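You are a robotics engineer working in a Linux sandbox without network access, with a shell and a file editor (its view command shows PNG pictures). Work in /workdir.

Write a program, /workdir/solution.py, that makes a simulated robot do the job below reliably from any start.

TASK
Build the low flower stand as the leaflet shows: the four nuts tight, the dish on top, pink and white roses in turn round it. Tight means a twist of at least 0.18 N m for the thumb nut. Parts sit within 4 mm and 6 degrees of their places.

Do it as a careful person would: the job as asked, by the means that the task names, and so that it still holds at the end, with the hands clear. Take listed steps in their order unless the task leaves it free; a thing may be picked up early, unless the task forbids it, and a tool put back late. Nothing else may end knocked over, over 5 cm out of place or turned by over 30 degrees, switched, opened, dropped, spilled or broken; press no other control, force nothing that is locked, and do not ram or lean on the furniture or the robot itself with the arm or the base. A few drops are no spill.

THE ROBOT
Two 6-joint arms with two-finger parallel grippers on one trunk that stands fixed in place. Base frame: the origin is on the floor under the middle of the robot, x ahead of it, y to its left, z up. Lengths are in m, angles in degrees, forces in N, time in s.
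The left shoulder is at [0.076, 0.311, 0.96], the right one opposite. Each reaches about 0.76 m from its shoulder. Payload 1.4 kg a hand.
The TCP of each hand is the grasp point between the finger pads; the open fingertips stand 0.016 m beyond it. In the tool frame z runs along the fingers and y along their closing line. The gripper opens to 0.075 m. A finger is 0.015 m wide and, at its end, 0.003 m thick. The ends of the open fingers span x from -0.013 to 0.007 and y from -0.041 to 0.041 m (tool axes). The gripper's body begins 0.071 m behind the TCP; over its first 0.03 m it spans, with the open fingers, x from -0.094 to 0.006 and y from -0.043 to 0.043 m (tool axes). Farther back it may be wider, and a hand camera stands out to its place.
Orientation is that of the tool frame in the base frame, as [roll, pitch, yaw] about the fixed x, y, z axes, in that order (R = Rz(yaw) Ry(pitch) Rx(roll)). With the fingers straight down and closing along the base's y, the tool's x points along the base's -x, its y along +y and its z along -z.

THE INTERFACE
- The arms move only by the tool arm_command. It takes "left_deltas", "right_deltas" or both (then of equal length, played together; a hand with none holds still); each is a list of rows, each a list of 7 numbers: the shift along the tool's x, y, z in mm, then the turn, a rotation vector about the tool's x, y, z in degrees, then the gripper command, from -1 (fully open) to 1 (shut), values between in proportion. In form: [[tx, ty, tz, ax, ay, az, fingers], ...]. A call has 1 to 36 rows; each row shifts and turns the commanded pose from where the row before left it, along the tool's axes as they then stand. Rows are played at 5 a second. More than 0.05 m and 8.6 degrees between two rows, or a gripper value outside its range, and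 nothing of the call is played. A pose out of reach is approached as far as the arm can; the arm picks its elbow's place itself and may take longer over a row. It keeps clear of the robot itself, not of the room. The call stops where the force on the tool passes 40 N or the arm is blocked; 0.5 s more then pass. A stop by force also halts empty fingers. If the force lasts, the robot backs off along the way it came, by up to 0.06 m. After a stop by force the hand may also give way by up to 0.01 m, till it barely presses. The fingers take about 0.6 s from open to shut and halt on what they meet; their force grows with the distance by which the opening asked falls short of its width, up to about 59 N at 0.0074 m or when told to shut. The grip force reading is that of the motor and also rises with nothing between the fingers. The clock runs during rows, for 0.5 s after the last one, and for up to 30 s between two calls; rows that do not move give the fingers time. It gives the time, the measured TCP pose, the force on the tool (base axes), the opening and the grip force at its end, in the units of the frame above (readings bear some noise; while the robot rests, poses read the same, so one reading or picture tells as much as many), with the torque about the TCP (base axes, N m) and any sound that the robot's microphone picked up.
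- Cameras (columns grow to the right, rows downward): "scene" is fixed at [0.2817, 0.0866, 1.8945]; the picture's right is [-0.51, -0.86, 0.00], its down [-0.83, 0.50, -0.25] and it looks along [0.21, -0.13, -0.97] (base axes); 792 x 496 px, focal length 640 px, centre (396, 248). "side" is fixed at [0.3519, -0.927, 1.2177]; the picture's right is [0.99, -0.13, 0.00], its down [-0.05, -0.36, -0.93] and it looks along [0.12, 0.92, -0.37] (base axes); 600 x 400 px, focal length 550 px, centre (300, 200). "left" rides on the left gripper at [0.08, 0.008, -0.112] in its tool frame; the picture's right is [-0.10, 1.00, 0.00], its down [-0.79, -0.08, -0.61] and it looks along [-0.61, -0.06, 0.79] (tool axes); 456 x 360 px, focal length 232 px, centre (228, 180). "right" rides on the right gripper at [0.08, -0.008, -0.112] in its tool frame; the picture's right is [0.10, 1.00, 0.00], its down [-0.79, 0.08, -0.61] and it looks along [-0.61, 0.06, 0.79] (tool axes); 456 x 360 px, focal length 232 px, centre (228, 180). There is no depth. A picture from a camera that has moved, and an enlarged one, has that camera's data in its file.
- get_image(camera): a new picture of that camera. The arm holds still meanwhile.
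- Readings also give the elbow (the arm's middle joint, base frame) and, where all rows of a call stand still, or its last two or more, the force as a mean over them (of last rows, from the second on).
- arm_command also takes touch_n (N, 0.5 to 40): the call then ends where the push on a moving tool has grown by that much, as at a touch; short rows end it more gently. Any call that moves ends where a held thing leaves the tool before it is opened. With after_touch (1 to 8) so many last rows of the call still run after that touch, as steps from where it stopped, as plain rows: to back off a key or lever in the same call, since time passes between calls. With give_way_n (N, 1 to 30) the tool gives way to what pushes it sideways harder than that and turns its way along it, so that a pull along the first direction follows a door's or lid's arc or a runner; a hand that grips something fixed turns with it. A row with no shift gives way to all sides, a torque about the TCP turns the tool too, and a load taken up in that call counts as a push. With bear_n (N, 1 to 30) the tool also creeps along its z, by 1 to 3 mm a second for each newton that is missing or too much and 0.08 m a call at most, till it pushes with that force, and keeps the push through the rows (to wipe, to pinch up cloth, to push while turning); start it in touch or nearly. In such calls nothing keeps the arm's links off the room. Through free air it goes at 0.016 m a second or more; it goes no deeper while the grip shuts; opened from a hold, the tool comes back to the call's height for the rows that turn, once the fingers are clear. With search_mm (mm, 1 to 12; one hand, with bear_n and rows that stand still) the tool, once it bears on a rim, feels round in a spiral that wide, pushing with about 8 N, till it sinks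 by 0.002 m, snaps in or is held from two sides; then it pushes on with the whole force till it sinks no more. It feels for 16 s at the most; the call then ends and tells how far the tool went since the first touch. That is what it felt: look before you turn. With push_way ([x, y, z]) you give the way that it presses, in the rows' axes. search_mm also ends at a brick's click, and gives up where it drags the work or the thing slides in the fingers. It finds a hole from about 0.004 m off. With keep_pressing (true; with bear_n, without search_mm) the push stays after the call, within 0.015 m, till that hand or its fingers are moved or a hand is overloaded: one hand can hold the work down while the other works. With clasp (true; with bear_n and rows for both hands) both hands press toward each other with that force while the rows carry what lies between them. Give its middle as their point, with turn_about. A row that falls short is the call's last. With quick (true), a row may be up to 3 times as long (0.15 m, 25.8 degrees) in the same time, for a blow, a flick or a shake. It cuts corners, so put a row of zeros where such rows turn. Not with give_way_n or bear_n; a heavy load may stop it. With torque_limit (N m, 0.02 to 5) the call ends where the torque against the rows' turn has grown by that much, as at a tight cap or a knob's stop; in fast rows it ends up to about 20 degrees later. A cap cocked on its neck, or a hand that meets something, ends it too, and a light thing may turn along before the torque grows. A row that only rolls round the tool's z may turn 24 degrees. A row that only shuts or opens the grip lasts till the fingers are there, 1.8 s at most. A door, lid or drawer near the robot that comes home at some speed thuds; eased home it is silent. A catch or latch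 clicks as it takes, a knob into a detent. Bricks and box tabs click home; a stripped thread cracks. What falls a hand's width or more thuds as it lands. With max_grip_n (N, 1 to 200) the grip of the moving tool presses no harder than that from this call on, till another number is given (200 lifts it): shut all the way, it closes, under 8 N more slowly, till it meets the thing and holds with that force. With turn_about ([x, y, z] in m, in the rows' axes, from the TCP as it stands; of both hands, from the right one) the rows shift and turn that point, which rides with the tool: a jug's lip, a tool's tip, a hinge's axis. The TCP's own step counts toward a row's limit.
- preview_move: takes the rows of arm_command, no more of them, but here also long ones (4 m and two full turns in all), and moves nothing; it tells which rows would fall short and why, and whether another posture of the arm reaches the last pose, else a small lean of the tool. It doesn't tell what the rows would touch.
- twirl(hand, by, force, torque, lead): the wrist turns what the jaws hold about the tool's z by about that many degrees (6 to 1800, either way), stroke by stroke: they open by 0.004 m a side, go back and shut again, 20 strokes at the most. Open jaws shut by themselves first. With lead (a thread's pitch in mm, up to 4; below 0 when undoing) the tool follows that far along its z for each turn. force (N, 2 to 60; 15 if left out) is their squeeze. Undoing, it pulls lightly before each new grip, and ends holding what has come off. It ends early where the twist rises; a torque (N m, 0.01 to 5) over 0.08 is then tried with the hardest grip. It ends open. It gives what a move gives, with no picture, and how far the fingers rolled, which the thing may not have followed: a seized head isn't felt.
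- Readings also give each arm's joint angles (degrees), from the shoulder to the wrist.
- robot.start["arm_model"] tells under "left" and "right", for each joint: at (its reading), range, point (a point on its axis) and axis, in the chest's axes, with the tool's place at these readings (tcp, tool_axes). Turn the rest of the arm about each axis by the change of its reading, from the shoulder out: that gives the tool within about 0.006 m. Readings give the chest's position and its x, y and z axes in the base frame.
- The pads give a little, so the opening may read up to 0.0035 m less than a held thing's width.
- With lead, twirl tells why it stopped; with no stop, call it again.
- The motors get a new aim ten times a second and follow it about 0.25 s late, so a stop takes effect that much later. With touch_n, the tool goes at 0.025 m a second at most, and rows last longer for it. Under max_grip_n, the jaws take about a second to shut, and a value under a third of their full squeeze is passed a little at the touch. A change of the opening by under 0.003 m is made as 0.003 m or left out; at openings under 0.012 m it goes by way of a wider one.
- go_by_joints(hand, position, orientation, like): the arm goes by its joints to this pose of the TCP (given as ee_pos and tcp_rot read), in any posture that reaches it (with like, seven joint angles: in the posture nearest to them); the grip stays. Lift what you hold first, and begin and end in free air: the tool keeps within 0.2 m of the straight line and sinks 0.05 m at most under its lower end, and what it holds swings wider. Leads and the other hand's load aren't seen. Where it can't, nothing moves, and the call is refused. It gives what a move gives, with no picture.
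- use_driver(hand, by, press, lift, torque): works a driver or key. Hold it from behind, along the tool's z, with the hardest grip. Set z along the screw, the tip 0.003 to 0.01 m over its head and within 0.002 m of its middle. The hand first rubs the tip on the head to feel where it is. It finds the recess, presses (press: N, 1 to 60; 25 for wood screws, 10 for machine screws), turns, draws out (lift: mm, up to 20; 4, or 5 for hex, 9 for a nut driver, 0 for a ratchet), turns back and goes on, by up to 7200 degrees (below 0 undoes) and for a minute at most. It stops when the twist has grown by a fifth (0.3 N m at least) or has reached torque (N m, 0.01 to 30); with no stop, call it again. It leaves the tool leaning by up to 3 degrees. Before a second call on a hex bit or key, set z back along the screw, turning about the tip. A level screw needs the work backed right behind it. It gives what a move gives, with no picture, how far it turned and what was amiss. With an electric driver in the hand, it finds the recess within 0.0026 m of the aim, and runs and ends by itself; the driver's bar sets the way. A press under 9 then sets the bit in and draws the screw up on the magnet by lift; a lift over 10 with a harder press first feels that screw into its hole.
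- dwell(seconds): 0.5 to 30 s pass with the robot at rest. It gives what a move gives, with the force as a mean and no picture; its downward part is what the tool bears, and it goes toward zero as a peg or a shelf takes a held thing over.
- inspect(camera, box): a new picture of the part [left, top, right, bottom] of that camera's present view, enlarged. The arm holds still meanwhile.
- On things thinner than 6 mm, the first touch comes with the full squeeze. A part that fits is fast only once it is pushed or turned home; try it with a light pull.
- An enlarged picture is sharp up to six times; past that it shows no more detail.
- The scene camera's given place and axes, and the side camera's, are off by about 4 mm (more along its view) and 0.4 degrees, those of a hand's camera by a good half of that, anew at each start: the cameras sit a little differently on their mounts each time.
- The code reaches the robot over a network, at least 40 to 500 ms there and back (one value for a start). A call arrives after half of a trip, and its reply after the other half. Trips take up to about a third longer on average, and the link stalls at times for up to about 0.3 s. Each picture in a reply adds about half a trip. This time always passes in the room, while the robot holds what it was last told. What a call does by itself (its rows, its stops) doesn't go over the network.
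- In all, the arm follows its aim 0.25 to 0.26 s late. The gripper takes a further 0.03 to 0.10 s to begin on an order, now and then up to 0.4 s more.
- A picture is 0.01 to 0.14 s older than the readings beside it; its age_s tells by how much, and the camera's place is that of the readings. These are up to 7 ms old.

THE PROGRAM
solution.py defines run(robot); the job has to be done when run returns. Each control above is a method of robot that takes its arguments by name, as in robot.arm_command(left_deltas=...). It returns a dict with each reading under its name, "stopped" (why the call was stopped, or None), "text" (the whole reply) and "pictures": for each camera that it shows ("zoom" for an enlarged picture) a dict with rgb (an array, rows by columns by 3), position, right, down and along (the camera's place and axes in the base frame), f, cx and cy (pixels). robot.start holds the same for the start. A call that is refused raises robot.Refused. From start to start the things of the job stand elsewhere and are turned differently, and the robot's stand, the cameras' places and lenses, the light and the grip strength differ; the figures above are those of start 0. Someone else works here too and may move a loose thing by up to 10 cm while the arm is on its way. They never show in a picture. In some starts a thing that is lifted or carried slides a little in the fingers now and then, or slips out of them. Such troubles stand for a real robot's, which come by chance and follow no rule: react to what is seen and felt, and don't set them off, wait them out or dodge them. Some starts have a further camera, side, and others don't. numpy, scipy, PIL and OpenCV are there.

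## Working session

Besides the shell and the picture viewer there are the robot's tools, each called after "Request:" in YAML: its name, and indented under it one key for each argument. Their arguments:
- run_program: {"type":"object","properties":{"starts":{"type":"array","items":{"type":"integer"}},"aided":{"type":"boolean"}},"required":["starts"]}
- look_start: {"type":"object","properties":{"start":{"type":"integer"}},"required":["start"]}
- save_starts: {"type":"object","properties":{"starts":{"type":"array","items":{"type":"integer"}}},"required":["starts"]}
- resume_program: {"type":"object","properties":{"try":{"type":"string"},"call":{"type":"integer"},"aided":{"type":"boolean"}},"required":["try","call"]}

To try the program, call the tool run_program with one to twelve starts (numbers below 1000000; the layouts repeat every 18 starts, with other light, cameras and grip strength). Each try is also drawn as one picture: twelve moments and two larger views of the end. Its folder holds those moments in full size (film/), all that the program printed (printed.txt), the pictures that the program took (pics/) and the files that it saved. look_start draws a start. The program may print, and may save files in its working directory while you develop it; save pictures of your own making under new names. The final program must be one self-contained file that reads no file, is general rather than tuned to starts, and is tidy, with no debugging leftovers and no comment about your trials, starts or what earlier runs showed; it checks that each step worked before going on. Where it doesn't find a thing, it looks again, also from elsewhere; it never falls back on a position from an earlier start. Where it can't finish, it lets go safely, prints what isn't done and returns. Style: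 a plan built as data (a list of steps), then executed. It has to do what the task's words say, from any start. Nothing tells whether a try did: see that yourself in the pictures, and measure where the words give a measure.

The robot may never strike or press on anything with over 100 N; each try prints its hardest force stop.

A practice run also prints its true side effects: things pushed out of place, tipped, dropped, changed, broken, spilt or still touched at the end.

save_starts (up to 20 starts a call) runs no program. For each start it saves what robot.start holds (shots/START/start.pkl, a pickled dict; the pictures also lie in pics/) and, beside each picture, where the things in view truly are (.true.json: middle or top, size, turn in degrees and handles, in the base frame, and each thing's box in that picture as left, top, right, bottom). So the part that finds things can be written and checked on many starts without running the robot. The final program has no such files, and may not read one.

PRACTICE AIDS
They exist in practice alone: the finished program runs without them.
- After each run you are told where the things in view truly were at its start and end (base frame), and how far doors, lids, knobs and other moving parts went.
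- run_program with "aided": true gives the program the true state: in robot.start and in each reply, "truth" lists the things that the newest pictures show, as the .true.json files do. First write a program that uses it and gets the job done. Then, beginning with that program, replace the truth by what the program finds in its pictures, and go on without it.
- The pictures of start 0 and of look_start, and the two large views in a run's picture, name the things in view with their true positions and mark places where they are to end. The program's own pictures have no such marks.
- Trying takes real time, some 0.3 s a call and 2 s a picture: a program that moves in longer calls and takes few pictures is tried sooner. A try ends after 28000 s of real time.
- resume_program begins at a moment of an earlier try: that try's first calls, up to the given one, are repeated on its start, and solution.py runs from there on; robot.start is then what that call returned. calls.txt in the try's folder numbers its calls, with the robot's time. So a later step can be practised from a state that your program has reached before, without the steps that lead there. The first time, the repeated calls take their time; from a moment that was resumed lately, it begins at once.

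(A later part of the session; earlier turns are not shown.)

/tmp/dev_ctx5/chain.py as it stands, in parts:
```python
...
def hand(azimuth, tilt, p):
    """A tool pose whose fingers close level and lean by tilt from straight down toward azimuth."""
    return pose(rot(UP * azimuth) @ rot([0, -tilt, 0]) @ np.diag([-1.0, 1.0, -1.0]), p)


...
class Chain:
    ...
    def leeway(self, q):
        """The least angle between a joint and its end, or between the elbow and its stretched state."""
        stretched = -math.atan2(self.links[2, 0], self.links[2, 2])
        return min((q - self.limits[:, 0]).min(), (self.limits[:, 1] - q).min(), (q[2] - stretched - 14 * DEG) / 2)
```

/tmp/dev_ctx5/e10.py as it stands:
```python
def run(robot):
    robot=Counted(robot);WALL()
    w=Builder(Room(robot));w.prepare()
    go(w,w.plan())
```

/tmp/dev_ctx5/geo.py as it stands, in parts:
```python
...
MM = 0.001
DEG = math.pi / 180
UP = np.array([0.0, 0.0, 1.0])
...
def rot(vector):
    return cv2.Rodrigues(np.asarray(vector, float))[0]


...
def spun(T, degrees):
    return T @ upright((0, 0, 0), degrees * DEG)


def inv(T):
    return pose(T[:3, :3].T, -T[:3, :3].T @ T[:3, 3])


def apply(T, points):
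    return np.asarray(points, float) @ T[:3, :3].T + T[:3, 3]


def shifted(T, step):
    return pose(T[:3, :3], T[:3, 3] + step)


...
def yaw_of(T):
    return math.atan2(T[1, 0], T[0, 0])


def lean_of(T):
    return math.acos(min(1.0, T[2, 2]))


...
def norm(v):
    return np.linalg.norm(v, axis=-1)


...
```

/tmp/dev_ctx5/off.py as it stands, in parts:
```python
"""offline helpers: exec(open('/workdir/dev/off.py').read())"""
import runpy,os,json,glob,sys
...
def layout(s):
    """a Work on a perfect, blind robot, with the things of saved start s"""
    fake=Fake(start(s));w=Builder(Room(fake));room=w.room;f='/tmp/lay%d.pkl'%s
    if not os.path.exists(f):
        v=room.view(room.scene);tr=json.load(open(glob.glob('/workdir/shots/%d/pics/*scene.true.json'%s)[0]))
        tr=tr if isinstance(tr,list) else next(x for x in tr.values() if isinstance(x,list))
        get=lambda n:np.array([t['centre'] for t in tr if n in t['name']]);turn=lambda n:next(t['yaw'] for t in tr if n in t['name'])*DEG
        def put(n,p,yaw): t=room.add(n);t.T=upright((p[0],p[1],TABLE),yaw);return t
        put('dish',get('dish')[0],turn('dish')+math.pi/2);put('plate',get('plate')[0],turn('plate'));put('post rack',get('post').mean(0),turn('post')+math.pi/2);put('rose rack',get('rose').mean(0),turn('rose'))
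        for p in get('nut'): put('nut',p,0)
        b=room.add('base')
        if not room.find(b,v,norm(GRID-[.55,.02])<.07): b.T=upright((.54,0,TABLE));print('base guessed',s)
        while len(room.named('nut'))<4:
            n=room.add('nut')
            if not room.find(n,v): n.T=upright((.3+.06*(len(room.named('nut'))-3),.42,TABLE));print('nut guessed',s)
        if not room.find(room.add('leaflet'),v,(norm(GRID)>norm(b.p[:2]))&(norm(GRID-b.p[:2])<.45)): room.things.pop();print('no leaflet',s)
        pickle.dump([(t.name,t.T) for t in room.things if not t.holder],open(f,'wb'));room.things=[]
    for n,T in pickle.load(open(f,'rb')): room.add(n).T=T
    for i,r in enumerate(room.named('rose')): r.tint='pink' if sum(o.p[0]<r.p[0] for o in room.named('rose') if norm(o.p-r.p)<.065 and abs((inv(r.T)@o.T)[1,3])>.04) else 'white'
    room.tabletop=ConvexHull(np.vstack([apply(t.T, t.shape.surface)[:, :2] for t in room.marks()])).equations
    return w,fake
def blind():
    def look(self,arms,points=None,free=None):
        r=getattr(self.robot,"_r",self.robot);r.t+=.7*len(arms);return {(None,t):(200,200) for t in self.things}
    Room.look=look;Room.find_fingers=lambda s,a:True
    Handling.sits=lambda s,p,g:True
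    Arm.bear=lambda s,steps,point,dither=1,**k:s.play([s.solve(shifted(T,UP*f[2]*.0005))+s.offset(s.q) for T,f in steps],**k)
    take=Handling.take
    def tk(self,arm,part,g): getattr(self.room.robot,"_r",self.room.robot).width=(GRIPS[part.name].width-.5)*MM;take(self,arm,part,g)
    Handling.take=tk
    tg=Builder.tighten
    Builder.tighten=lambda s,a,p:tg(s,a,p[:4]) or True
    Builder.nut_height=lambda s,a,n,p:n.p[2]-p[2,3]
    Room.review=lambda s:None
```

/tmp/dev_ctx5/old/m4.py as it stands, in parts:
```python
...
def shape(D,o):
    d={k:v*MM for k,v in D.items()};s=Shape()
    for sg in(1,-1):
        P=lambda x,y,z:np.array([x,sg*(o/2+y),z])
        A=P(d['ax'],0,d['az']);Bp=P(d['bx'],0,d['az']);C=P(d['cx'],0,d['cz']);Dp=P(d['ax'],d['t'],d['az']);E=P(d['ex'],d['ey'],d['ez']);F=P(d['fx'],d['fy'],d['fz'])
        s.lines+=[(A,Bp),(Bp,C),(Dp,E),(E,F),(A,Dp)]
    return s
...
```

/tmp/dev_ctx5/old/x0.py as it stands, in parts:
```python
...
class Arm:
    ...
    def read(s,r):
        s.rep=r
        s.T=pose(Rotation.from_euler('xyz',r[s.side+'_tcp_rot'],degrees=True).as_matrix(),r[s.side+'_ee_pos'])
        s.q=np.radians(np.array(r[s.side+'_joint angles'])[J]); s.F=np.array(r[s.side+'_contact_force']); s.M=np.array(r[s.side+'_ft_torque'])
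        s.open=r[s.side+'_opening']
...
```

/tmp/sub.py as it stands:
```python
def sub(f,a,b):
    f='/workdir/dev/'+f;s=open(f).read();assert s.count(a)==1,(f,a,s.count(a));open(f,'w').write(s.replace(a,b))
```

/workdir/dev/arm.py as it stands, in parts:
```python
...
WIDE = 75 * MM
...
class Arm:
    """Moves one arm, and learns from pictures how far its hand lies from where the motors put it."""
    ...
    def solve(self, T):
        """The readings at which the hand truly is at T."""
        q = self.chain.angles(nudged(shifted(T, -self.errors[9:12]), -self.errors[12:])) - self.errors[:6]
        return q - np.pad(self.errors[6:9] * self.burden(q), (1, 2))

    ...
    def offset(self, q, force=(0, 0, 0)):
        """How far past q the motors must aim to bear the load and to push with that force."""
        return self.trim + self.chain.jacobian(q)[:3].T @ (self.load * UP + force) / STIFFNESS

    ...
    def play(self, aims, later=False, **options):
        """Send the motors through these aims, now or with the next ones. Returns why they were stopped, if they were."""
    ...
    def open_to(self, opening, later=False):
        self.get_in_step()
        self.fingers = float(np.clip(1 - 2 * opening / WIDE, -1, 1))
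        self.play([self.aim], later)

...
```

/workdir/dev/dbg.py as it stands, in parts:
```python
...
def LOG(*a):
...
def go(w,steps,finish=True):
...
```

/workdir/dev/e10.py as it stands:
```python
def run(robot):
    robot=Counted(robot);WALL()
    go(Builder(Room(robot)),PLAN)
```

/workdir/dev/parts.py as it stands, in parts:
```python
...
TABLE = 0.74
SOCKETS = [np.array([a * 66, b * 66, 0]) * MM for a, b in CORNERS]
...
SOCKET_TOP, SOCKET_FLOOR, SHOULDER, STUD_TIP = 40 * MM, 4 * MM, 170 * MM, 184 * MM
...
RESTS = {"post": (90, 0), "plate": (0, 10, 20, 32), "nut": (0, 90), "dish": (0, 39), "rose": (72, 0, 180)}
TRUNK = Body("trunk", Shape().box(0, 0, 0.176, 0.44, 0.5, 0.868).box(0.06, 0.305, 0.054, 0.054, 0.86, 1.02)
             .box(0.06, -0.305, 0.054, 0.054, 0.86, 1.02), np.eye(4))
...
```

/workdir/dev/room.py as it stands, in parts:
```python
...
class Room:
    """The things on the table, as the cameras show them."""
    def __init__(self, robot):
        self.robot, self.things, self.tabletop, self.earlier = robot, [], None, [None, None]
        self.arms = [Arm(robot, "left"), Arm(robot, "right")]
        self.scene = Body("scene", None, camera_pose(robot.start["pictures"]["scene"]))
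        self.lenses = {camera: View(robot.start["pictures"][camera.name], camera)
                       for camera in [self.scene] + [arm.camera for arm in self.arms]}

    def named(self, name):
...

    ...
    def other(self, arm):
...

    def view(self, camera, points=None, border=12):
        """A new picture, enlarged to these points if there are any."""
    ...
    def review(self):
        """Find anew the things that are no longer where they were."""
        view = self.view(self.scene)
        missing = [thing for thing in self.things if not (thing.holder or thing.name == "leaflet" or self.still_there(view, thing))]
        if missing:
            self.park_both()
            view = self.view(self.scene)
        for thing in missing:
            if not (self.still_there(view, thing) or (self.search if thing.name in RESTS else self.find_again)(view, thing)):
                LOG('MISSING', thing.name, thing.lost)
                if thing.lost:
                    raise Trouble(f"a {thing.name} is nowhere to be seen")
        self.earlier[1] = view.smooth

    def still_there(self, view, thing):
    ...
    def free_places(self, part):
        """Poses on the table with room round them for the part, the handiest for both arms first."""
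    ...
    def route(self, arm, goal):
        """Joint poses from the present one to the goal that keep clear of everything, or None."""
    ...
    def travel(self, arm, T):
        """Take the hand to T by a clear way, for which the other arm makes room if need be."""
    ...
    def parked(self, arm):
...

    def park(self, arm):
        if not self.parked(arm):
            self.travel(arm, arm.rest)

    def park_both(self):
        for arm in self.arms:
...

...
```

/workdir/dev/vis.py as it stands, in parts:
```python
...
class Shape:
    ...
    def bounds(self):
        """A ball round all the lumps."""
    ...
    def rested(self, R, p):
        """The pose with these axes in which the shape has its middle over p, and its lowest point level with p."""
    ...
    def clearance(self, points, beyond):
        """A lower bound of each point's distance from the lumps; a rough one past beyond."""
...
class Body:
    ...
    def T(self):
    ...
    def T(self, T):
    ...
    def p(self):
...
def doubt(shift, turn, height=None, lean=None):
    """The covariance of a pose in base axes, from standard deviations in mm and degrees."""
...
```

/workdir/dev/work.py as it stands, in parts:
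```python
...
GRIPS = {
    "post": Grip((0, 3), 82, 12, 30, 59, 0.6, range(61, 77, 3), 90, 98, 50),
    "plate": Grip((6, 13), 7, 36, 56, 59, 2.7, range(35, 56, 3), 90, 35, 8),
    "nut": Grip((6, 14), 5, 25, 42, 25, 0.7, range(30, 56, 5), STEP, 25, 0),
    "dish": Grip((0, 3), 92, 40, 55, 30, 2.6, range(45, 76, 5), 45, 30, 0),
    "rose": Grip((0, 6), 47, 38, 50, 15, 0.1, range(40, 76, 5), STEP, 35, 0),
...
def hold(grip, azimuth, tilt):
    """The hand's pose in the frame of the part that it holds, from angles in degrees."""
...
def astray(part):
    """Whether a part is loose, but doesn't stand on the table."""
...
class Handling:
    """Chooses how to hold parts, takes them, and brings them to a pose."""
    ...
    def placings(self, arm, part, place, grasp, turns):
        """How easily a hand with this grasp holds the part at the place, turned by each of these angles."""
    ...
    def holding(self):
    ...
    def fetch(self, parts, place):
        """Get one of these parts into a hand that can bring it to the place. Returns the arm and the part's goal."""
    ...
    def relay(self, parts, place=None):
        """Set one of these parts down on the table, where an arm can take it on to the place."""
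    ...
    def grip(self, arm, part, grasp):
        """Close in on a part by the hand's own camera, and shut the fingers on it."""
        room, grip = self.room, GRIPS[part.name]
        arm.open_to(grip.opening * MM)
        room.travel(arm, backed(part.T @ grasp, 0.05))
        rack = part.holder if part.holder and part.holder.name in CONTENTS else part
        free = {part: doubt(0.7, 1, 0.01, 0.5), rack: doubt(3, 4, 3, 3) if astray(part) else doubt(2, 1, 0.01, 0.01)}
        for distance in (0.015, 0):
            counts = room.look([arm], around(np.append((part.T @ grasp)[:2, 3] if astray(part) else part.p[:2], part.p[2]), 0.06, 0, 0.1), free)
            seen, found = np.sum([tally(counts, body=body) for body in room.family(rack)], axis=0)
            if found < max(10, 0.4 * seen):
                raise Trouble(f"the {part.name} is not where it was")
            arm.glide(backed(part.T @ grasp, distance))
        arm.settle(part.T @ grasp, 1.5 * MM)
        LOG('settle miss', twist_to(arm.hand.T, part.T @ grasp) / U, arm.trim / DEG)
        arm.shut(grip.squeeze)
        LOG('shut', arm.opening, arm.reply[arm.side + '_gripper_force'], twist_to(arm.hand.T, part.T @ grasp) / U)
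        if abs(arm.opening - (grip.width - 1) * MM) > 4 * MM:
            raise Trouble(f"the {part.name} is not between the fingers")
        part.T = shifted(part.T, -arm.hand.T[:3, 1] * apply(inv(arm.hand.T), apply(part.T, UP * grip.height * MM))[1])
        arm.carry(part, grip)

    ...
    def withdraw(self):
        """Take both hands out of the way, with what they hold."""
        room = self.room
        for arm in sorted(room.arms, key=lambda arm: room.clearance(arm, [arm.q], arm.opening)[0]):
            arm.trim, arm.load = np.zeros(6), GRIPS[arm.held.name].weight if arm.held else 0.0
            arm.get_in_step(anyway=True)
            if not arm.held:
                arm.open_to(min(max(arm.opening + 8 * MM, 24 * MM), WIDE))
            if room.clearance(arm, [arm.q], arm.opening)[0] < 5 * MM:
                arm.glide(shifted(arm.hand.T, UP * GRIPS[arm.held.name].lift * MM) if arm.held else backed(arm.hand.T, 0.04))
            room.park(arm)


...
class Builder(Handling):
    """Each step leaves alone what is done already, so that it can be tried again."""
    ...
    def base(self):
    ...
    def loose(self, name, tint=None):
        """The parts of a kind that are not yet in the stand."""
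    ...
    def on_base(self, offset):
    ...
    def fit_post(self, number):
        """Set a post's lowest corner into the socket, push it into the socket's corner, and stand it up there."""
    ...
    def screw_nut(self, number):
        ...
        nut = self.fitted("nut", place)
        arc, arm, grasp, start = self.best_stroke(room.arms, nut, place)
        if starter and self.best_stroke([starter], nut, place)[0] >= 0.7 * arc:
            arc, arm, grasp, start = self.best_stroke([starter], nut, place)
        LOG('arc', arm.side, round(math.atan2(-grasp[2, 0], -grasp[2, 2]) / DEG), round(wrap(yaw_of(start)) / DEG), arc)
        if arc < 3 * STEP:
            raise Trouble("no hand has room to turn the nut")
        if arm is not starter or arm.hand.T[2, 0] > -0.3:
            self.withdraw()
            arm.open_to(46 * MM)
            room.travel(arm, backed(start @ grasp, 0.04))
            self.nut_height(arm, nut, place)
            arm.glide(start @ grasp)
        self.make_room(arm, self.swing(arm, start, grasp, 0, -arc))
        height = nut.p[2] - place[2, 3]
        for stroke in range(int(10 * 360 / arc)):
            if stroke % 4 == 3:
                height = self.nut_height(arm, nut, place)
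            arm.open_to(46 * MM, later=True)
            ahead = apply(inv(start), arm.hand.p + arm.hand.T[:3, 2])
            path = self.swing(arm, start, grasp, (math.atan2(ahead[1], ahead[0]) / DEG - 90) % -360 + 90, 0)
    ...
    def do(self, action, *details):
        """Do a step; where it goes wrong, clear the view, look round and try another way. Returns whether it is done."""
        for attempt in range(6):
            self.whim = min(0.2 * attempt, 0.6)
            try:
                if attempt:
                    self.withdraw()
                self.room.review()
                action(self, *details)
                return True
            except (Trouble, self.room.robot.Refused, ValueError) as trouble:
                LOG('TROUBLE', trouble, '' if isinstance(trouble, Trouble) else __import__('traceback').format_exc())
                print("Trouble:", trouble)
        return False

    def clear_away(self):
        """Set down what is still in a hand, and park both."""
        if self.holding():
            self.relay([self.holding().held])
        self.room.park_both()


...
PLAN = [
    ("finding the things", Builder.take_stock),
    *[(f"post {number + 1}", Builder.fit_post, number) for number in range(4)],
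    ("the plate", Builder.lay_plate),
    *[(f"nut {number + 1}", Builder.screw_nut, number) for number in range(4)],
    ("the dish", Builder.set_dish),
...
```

```bash
cd /workdir; python - <<'EOF'
exec(open('/tmp/sub.py').read())
sub('room.py','robot, [], None, [None, None]','robot, [], None, []')
sub('room.py','''        self.earlier[1] = view.smooth
''','''        self.earlier[1:] = [view.smooth]
''')
sub('room.py','''        if not self.parked(arm):
            self.travel(arm, arm.rest)''','''        """Take an empty hand out of the way and out of the scene camera's view of the table."""
        if not (arm.held or self.parked(arm)):
            self.travel(arm, arm.rest)''')
sub('work.py','''            if not arm.held:
                arm.open_to(min(max(arm.opening + 8 * MM, 24 * MM), WIDE))''','''            if not arm.held and arm.opening > WIDE * (1 - arm.fingers) / 2 + 1.5 * MM:
                arm.open_to(arm.opening + 10 * MM)''')
sub('work.py','''        """Take both hands out of the way, with what they hold."""''','''        """Take both hands clear of the things, and the empty ones out of the way."""''')
sub('work.py','''        free = {part: doubt(0.7, 1, 0.01, 0.5), rack: doubt(3, 4, 3, 3) if astray(part) else doubt(2, 1, 0.01, 0.01)}
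''','''        free = {rack: doubt(3, 4, 3, 3) if astray(part) else doubt(2, 1, 0.01, 0.01)}
        free.setdefault(part, doubt(0.7, 1, 0.01, 0.5))
''')
sub('work.py','''                self.room.review()
                action(self''','''                if self.sockets:
                    self.room.review()
                if attempt == 3 and self.holding():
                    self.relay([self.holding().held])
                action(self''')
sub('work.py','''        if self.holding():
            self.relay([self.holding().held])
        self.room.park_both()
''','''        self.withdraw()
        if self.holding():
            self.relay([self.holding().held])
            self.withdraw()
''')
s=open('/workdir/dev/off.py').read()
s=s[:s.index('def blind()')].replace("    return w,fake\n","    w.sockets=sorted(SOCKETS,key=lambda k:-norm(apply(w.base.T,k)[:2]))\n    return w,fake\n")+'''def blind():
    def look(self,arms,points=None,free=None):
        r=getattr(self.robot,"_r",self.robot);r.t+=.7*len(arms);return {(None,t):(200,200) for t in self.things}
    Room.look=look;Room.find_fingers=lambda s,a:True;Room.has_slid=lambda s,a:False
    Handling.sits=lambda s,p,g,l=1:True
    Arm.bear=lambda s,steps,point,dither=1,**k:s.play([s.solve(shifted(T,UP*f[2]*.0005))+s.offset(s.q) for T,f in steps],**k)
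    grip=Handling.grip;R=lambda s:getattr(s.room.robot,"_r",s.room.robot)
    def gr(self,arm,part,g): R(self).width=(GRIPS[part.name].width-.5)*MM;grip(self,arm,part,g)
    Handling.grip=gr
    tg=Builder.tighten
    Builder.tighten=lambda s,a,p:tg(s,a,p[:4]) or True
    Builder.nut_height=lambda s,a,n,p:n.p[2]-p[2,3]
    def review(s):
        for t in s.things:
            if t.lost:
                t.lost=False;l=min(RESTS[t.name][:2],key=lambda l:abs(l-lean_of(t.T)/DEG));b=math.atan2(t.T[1,2],t.T[0,2]) if l else yaw_of(t.T)
                t.T=t.shape.rested(rot(UP*b)@rot((0,l*DEG,0)),np.append(apply(t.T,t.shape.bounds[0])[:2],TABLE))
    Room.review=review
'''
open('/workdir/dev/off.py','w').write(s)
EOF
./mk.sh work.py e10.py; cat > /tmp/t3.py <<'EOF'
exec(open('/workdir/dev/off.py').read())
blind();checkpoint=lambda *a:0
os.makedirs('/tmp/o%s'%sys.argv[1],exist_ok=True);os.chdir('/tmp/o%s'%sys.argv[1])
for s in map(int,sys.argv[1:]):
    w,f=layout(s);LOG('START',s);t0=time.time()
    w.room.park_both();go(w,PLAN[1:]);print(s,round(f.t),round(time.time()-t0),flush=True)
print(''.join(l for l in open('log.txt') if 'FAIL' in l or 'TROU' in l or 'RELAY' in l or 'START' in l or 'Error' in l))
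EOF
export OMP_NUM_THREADS=1; (timeout 560 python /tmp/t3.py 0 3 9 > /tmp/a.txt 2>&1 & timeout 560 python /tmp/t3.py 14 16 5 > /tmp/b.txt 2>&1; wait); cat /tmp/a.txt /tmp/b.txt | cut -c1-200; grep -c "route low" /tmp/o0/log.txt; grep "fetch\|route low\|arc" /tmp/o0/log.txt | head -40 | cut -c1-220
```

```text
Trouble: the plate does not come to rest over its place
Trouble: the plate does not come to rest over its place
Trouble: the plate does not come to rest over its place
Trouble: no arm can bring a plate to its place
Trouble: the plate does not come to rest over its place
Trouble: the plate does not come to rest over its place
FAILED the plate
Trouble: no arm can bring a plate to its place
Trouble: no arm can bring a plate to its place
Trouble: no arm can bring a plate to its place
Trouble: no arm can bring a plate to its place
Trouble: no arm can bring a plate to its place
Trouble: no arm can bring a plate to its place
0 878 8
Trouble: the plate does not come to rest over its place
Trouble: the plate does not come to rest over its place
Trouble: the plate does not come to rest over its place
Trouble: no arm can bring a plate to its place
Trouble: the plate does not come to rest over its place
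Trouble: the plate does not come to rest over its place
FAILED the plate
Trouble: no arm can bring a plate to its place
Trouble: no arm can bring a plate to its place
Trouble: no arm can bring a plate to its place
Trouble: no arm can bring a plate to its place
Trouble: no arm can bring a plate to its place
Trouble: no arm can bring a plate to its place
3 888 8
Trouble: the plate does not come to rest over its place
Trouble: the plate does not come to rest over its place
Trouble: the plate does not come to rest over its place
Trouble: no arm can bring a plate to its place
Trouble: the plate does not come to rest over its place
Trouble: the plate does not come to rest over its place
FAILED the plate
Trouble: no arm can bring a plate to its place
Trouble: no arm can bring a plate to its place
Trouble: no arm can bring a plate to its place
Trouble: no arm can bring a plate to its place
Trouble: no arm can bring a plate to its place
Trouble: no arm can bring a plate to its place
9 884 7
[0 0] START 0
[0 0] TROUBLE the plate does not come to rest over its place 
[0 0] TROUBLE the plate does not come to rest over its place 
[0 0] TROUBLE the plate does not come to rest over its place 
[0 0] TROUBLE no arm can bring a plate to its place 
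[0 0] TROUBLE the plate does not come to rest over its place 
[0 0] TROUBLE the plate does not come to rest over its place 
[0 0] FAILED the plate
[0 0] TROUBLE no arm can bring a plate to its place 
[0 0] TROUBLE no arm can bring a plate to its place 
[0 0] TROUBLE no arm can bring a plate to its place 
[0 0] TROUBLE no arm can bring a plate to its place 
[0 0] TROUBLE no arm can bring a plate to its place 
[0 0] TROUBLE no arm can bring a plate to its place 
[0 0] START 3
[0 0] TROUBLE the plate does not come to rest over its place 
[0 0] TROUBLE the plate does not come to rest over its place 
[0 0] TROUBLE the plate does not come to rest over its place 
[0 0] TROUBLE no arm can bring a plate to its place 
[0 0] TROUBLE the plate does not come to rest over its place 
[0 0] TROUBLE the plate does not come to rest over its place 
[0 0] FAILED the plate
[0 0] TROUBLE no arm can bring a plate to its place 
[0 0] TROUBLE no arm can bring a plate to its place 
[0 0] TROUBLE no arm can bring a plate to its place 
[0 0] TROUBLE no arm can bring a plate to its place 
[0 0] TROUBLE no arm can bring a plate to its place 
[0 0] TROUBLE no arm can bring a plate to its place 
[0 0] START 9
[0 0] TROUBLE the plate does not come to rest over its place 
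[0 0] TROUBLE the plate does not come to rest over its place 
[0 0] TROUBLE the plate does not come to rest over its place 
[0 0] TROUBLE no arm can bring a plate to its place 
[0 0] TROUBLE the plate does not come to rest over its place 
[0 0] TROUBLE the plate does not come to rest over its place 
[0 0] FAILED the plate
[0 0] TROUBLE no arm can bring a plate to its place 
[0 0] TROUBLE no arm can bring a plate to its place 
[0 0] TROUBLE no arm can bring a plate to its place 
[0 0] TROUBLE no arm can bring a plate to its place 
[0 0] TROUBLE no arm can bring a plate to its place 
[0 0] TROUBLE no arm can bring a plate to its place 

Trouble: the post does not go into its socket
Trouble: the post does not go into its socket
Trouble: the post does not go into its socket
Trouble: no arm can bring a post to its place
Trouble: the post does not go into its socket
Trouble: the post does not go into its socket
FAILED post 4
Trouble: no arm can bring a post to its place
Trouble: no arm can bring a post to its place
Trouble: no arm can bring a post to its place
Trouble: no arm can bring a post to its place
Trouble: no arm can bring a post to its place
Trouble: no arm can bring a post to its place
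14 733 9
Trouble: the left arm finds no clear way
Trouble: the left arm finds no clear way
Trouble: the left arm finds no clear way
Trouble: no arm can bring a post to its place
Trouble: the left arm finds no clear way
Trouble: the left arm finds no clear way
FAILED post 2
Trouble: no arm can bring a post to its place
Trouble: no arm can bring a post to its place
Trouble: no arm can bring a post to its place
Trouble: no arm can bring a post to its place
Trouble: no arm can bring a post to its place
Trouble: no arm can bring a post to its place
16 185 1
Trouble: no arm can bring a post to its place
Trouble: no arm can bring a post to its place
Trouble: no arm can bring a post to its place
Trouble: no arm can bring a post to its place
Trouble: no arm can bring a post to its place
Trouble: no arm can bring a post to its place
FAILED post 2
5 142 2
[0 0] START 14
[0 0] TROUBLE the post does not go into its socket 
[0 0] TROUBLE the post does not go into its socket 
[0 0] TROUBLE the post does not go into its socket 
[0 0] TROUBLE no arm can bring a post to its place 
[0 0] TROUBLE the post does not go into its socket 
[0 0] TROUBLE the post does not go into its socket 
[0 0] FAILED post 4
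[0 0] TROUBLE no arm can bring a post to its place 
[0 0] TROUBLE no arm can bring a post to its place 
[0 0] TROUBLE no arm can bring a post to its place 
[0 0] TROUBLE no arm can bring a post to its place 
[0 0] TROUBLE no arm can bring a post to its place 
[0 0] TROUBLE no arm can bring a post to its place 
[0 0] START 16
[0 0] TROUBLE the left arm finds no clear way 
[0 0] TROUBLE the left arm finds no clear way 
[0 0] TROUBLE the left arm finds no clear way 
[0 0] TROUBLE no arm can bring a post to its place 
[0 0] TROUBLE the left arm finds no clear way 
[0 0] TROUBLE the left arm finds no clear way 
[0 0] FAILED post 2
[0 0] TROUBLE no arm can bring a post to its place 
[0 0] TROUBLE no arm can bring a post to its place 
[0 0] TROUBLE no arm can bring a post to its place 
[0 0] TROUBLE no arm can bring a post to its place 
[0 0] TROUBLE no arm can bring a post to its place 
[0 0] TROUBLE no arm can bring a post to its place 
[0 0] START 5
[0 0] TROUBLE no arm can bring a post to its place 
[0 0] TROUBLE no arm can bring a post to its place 
[0 0] TROUBLE no arm can bring a post to its place 
[0 0] TROUBLE no arm can bring a post to its place 
[0 0] TROUBLE no arm can bring a post to its place 
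[0 0] TROUBLE no arm can bring a post to its place 
[0 0] FAILED post 2

0
[0 0] fetch post left 0.85 [0.55 0.19 0.75] 61
[0 0] fetch post left 1.1 [0.6  0.17 0.75] 61
[0 0] fetch post left 1.11 [0.65 0.16 0.75] 61
[0 0] fetch post left 1.09 [0.71 0.15 0.75] 61
[0 0] fetch plate left 1.04 [0.65 0.36 0.74] 38
[0 0] fetch post left 1.1 [0.55 0.17 0.75] 61
[0 0] fetch post left 0.83 [0.6  0.17 0.75] 61
[0 0] fetch post left 1.11 [0.66 0.16 0.75] 61
[0 0] fetch post left 1.09 [0.71 0.16 0.75] 61
[0 0] fetch plate left 1.06 [0.64 0.32 0.74] 38
[0 0] fetch post left 0.83 [0.45 0.13 0.75] 61
[0 0] fetch post left 1.1 [0.51 0.14 0.75] 61
[0 0] fetch post left 1.13 [0.56 0.14 0.75] 61
[0 0] fetch post left 1.11 [0.61 0.14 0.75] 61
[0 0] fetch plate left 1.04 [0.67 0.28 0.74] 38
```

```bash
cd /workdir; cat >> dev/off.py <<'EOF'
    Arm.offset=lambda s,q,force=0:s.trim
EOF
cat > /tmp/t4.py <<'EOF'
exec(open('/workdir/dev/off.py').read())
blind();checkpoint=lambda *a:0
LOG=lambda *a:print(*a) if a[0] in('fetch','route','route by search','TROUBLE','hover','entered','RELAY') else 0
for s,n in ((14,3),(16,1),(5,1)):
    w,f=layout(s);room=w.room;room.park_both();print('==',s,w.base.p,yaw_of(w.base.T)/DEG,[len(room.free_places(room.named(k)[0])) for k in RESTS])
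    L=LOG;LOG=lambda *a:0
    for k in range(n): w.fit_post(k)
    LOG=L
    try: w.fit_post(n)
    except Trouble as t: print(t)
    place=w.on_base(w.sockets[n]+UP*SOCKET_FLOOR)
    for arm in room.arms:
        for tilt in (61,67,76):
            g=hold(GRIPS['post'],0,tilt)
            print(arm.side,tilt,w.placings(arm,room.named('post')[0],place,g,[0,90,180,270]).round(2),[round(arm.chain.leeway(arm.solve(shifted(spun(place,t),UP*z)@g))/DEG) for t in (0,90,180,270) for z in (0,.05,.1)])
EOF
OMP_NUM_THREADS=1 python /tmp/t4.py | cut -c1-200
```

```text
route left 0 0 [30. 30.]
route right 0 0 [30. 30.]
== 14 [0.52 0.02 0.74] -45.081450176581626 [0, 0, 8, 4, 6]
fetch post left 1.12 [0.53 0.22 0.75] 61
route left 0.12 0 [24.83 24.47]
route left 0 0.04 [24.36 16.  ]
route right 0 0 [30. 30.]
route right 0 0 [30. 30.]
hover [-0.  0.  0.  0. -0.  0.] [ 0. -0.  0.  0.  0.  0.]
entered [-0.   -0.   -6.25 -0.    0.    0.  ]
left 61 [ 0.57 -1.   -1.   -1.  ] [40, 42, 47, 12, 9, -1, -59, -59, -60, -28, -34, -39]
left 67 [ 0.56 -1.   -1.   -1.  ] [33, 37, 41, 5, 2, -8, -60, -60, -64, -35, -40, -45]
left 76 [ 0.08 -1.   -1.   -1.  ] [13, 26, 34, -11, -16, -25, -61, -66, -70, -47, -52, -57]
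right 61 [-1.    0.58 -1.   -1.  ] [0, -11, -24, 46, 49, 47, -23, -28, -34, -61, -61, -61]
right 67 [-1.    0.57 -1.   -1.  ] [-13, -25, -30, 36, 43, 47, -30, -35, -40, -61, -61, -64]
right 76 [-1.    0.54 -1.   -1.  ] [-33, -38, -43, 17, 28, 40, -43, -48, -53, -62, -66, -70]
route left 0 0 [30. 30.]
route right 0 0 [30. 30.]
== 16 [0.54 0.   0.74] 0.0 [0, 0, 16, 0, 13]
fetch post left 0.75 [0.59 0.21 0.75] 61
route left 0 0.04 [26.67 24.47]
route right 0 0 [30. 30.]
the left arm finds no clear way
left 61 [ 0.75 -1.   -1.   -1.  ] [15, 13, 10, -41, -45, -48, -48, -51, -55, -7, -7, -7]
left 67 [-1. -1. -1. -1.] [19, 18, 16, -47, -51, -54, -53, -56, -60, -7, -7, -7]
left 76 [-1. -1. -1. -1.] [23, 23, 22, -57, -60, -64, -60, -64, -67, 5, 4, -1]
right 61 [-1. -1. -1. -1.] [32, 31, 29, -4, -7, -7, -52, -53, -57, -36, -40, -45]
right 67 [-1. -1. -1. -1.] [35, 34, 33, 3, -3, -7, -54, -58, -62, -43, -47, -51]
right 76 [-1. -1. -1. -1.] [38, 38, 37, 10, 8, 3, -61, -65, -68, -53, -57, -61]
route left 0 0 [30. 30.]
route right 0 0 [30. 30.]
== 5 [ 0.58 -0.    0.74] -0.37347519432171494 [0, 0, 22, 6, 18]
fetch post left -0.7 [0.58 0.19 0.75] 76
no arm can bring a post to its place
left 61 [-1. -1. -1. -1.] [1, -7, -7, -40, -43, -47, -48, -51, -55, -7, -7, -7]
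left 67 [-1. -1. -1. -1.] [9, 7, 3, -46, -49, -53, -53, -56, -60, -7, -7, -7]
left 76 [-1. -1. -1. -1.] [14, 15, 13, -56, -59, -63, -61, -64, -67, -7, -7, -7]
right 61 [ 1.09 -1.   -1.   -1.  ] [25, 24, 22, -7, -7, -7, -53, -53, -57, -35, -39, -43]
right 67 [-1. -1. -1. -1.] [28, 28, 26, -7, -7, -7, -55, -58, -61, -41, -45, -49]
right 76 [-1. -1. -1. -1.] [31, 32, 31, -7, -7, -7, -61, -65, -68, -52, -56, -60]
```

```bash
cd /workdir; cat > /tmp/t5.py <<'EOF'
exec(open('/workdir/dev/off.py').read())
blind();checkpoint=lambda *a:0
LOG=lambda *a:0
w,f=layout(16);room=w.room;room.park_both();w.fit_post(0)
place=w.on_base(w.sockets[1]+UP*SOCKET_FLOOR)
arm,goal=w.fetch(w.loose('post'),place)
for z in (.036,.051,.07,.09,.101,.12):
    q=arm.solve(shifted(goal,UP*z)@inv(arm.held.seat))
    print(z,[(b.name,round(room.clearance(arm,[q],arm.opening,[o for o in room.things+room.other(arm).bodies+[TRUNK] if o is not b])[0]/MM)) for b in room.things if room.clearance(arm,[q],arm.opening,[o for o in room.things+room.other(arm).bodies+[TRUNK] if o is not b])[0]<.029])
print(arm.hand.p,room.clearance(arm,[arm.q],arm.opening),[t.p for t in room.named('post')])
LOG=print
t0=time.time();print(room.route(arm,arm.solve(shifted(goal,UP*.101)@inv(arm.held.seat))) is None,time.time()-t0)
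EOF
OMP_NUM_THREADS=1 python /tmp/t5.py | cut -c1-250
```

```text
0.036 [('dish', -9), ('plate', -9), ('post rack', -9), ('post', -9), ('post', -9), ('post', -9), ('post', -9), ('rose rack', -9), ('rose', -9), ('rose', -9), ('rose', -9), ('rose', -9), ('rose', -9), ('rose', -9), ('rose', -9), ('rose', -9), ('nut', 
0.051 [('dish', -5), ('plate', 6), ('post rack', 6), ('post', 6), ('post', 6), ('post', 6), ('post', 6), ('rose rack', 6), ('rose', 6), ('rose', 6), ('rose', 6), ('rose', 6), ('rose', 6), ('rose', 6), ('rose', 6), ('rose', 6), ('nut', 6), ('nut', 6),
0.07 [('dish', -4), ('plate', 25), ('post rack', 25), ('post', 25), ('post', 25), ('post', 25), ('post', 25), ('rose rack', 25), ('rose', 25), ('rose', 25), ('rose', 25), ('rose', 25), ('rose', 25), ('rose', 25), ('rose', 25), ('rose', 25), ('nut', 2
0.09 [('dish', -4), ('base', 5)]
0.101 [('dish', -2), ('base', 16)]
0.12 [('dish', 17)]
[0.59 0.21 0.94] [0.03] [array([0.61, 0.07, 0.74]), array([0.6 , 0.21, 0.86]), array([0.65, 0.22, 0.75]), array([0.7 , 0.22, 0.75])]
True 0.003604412078857422
```

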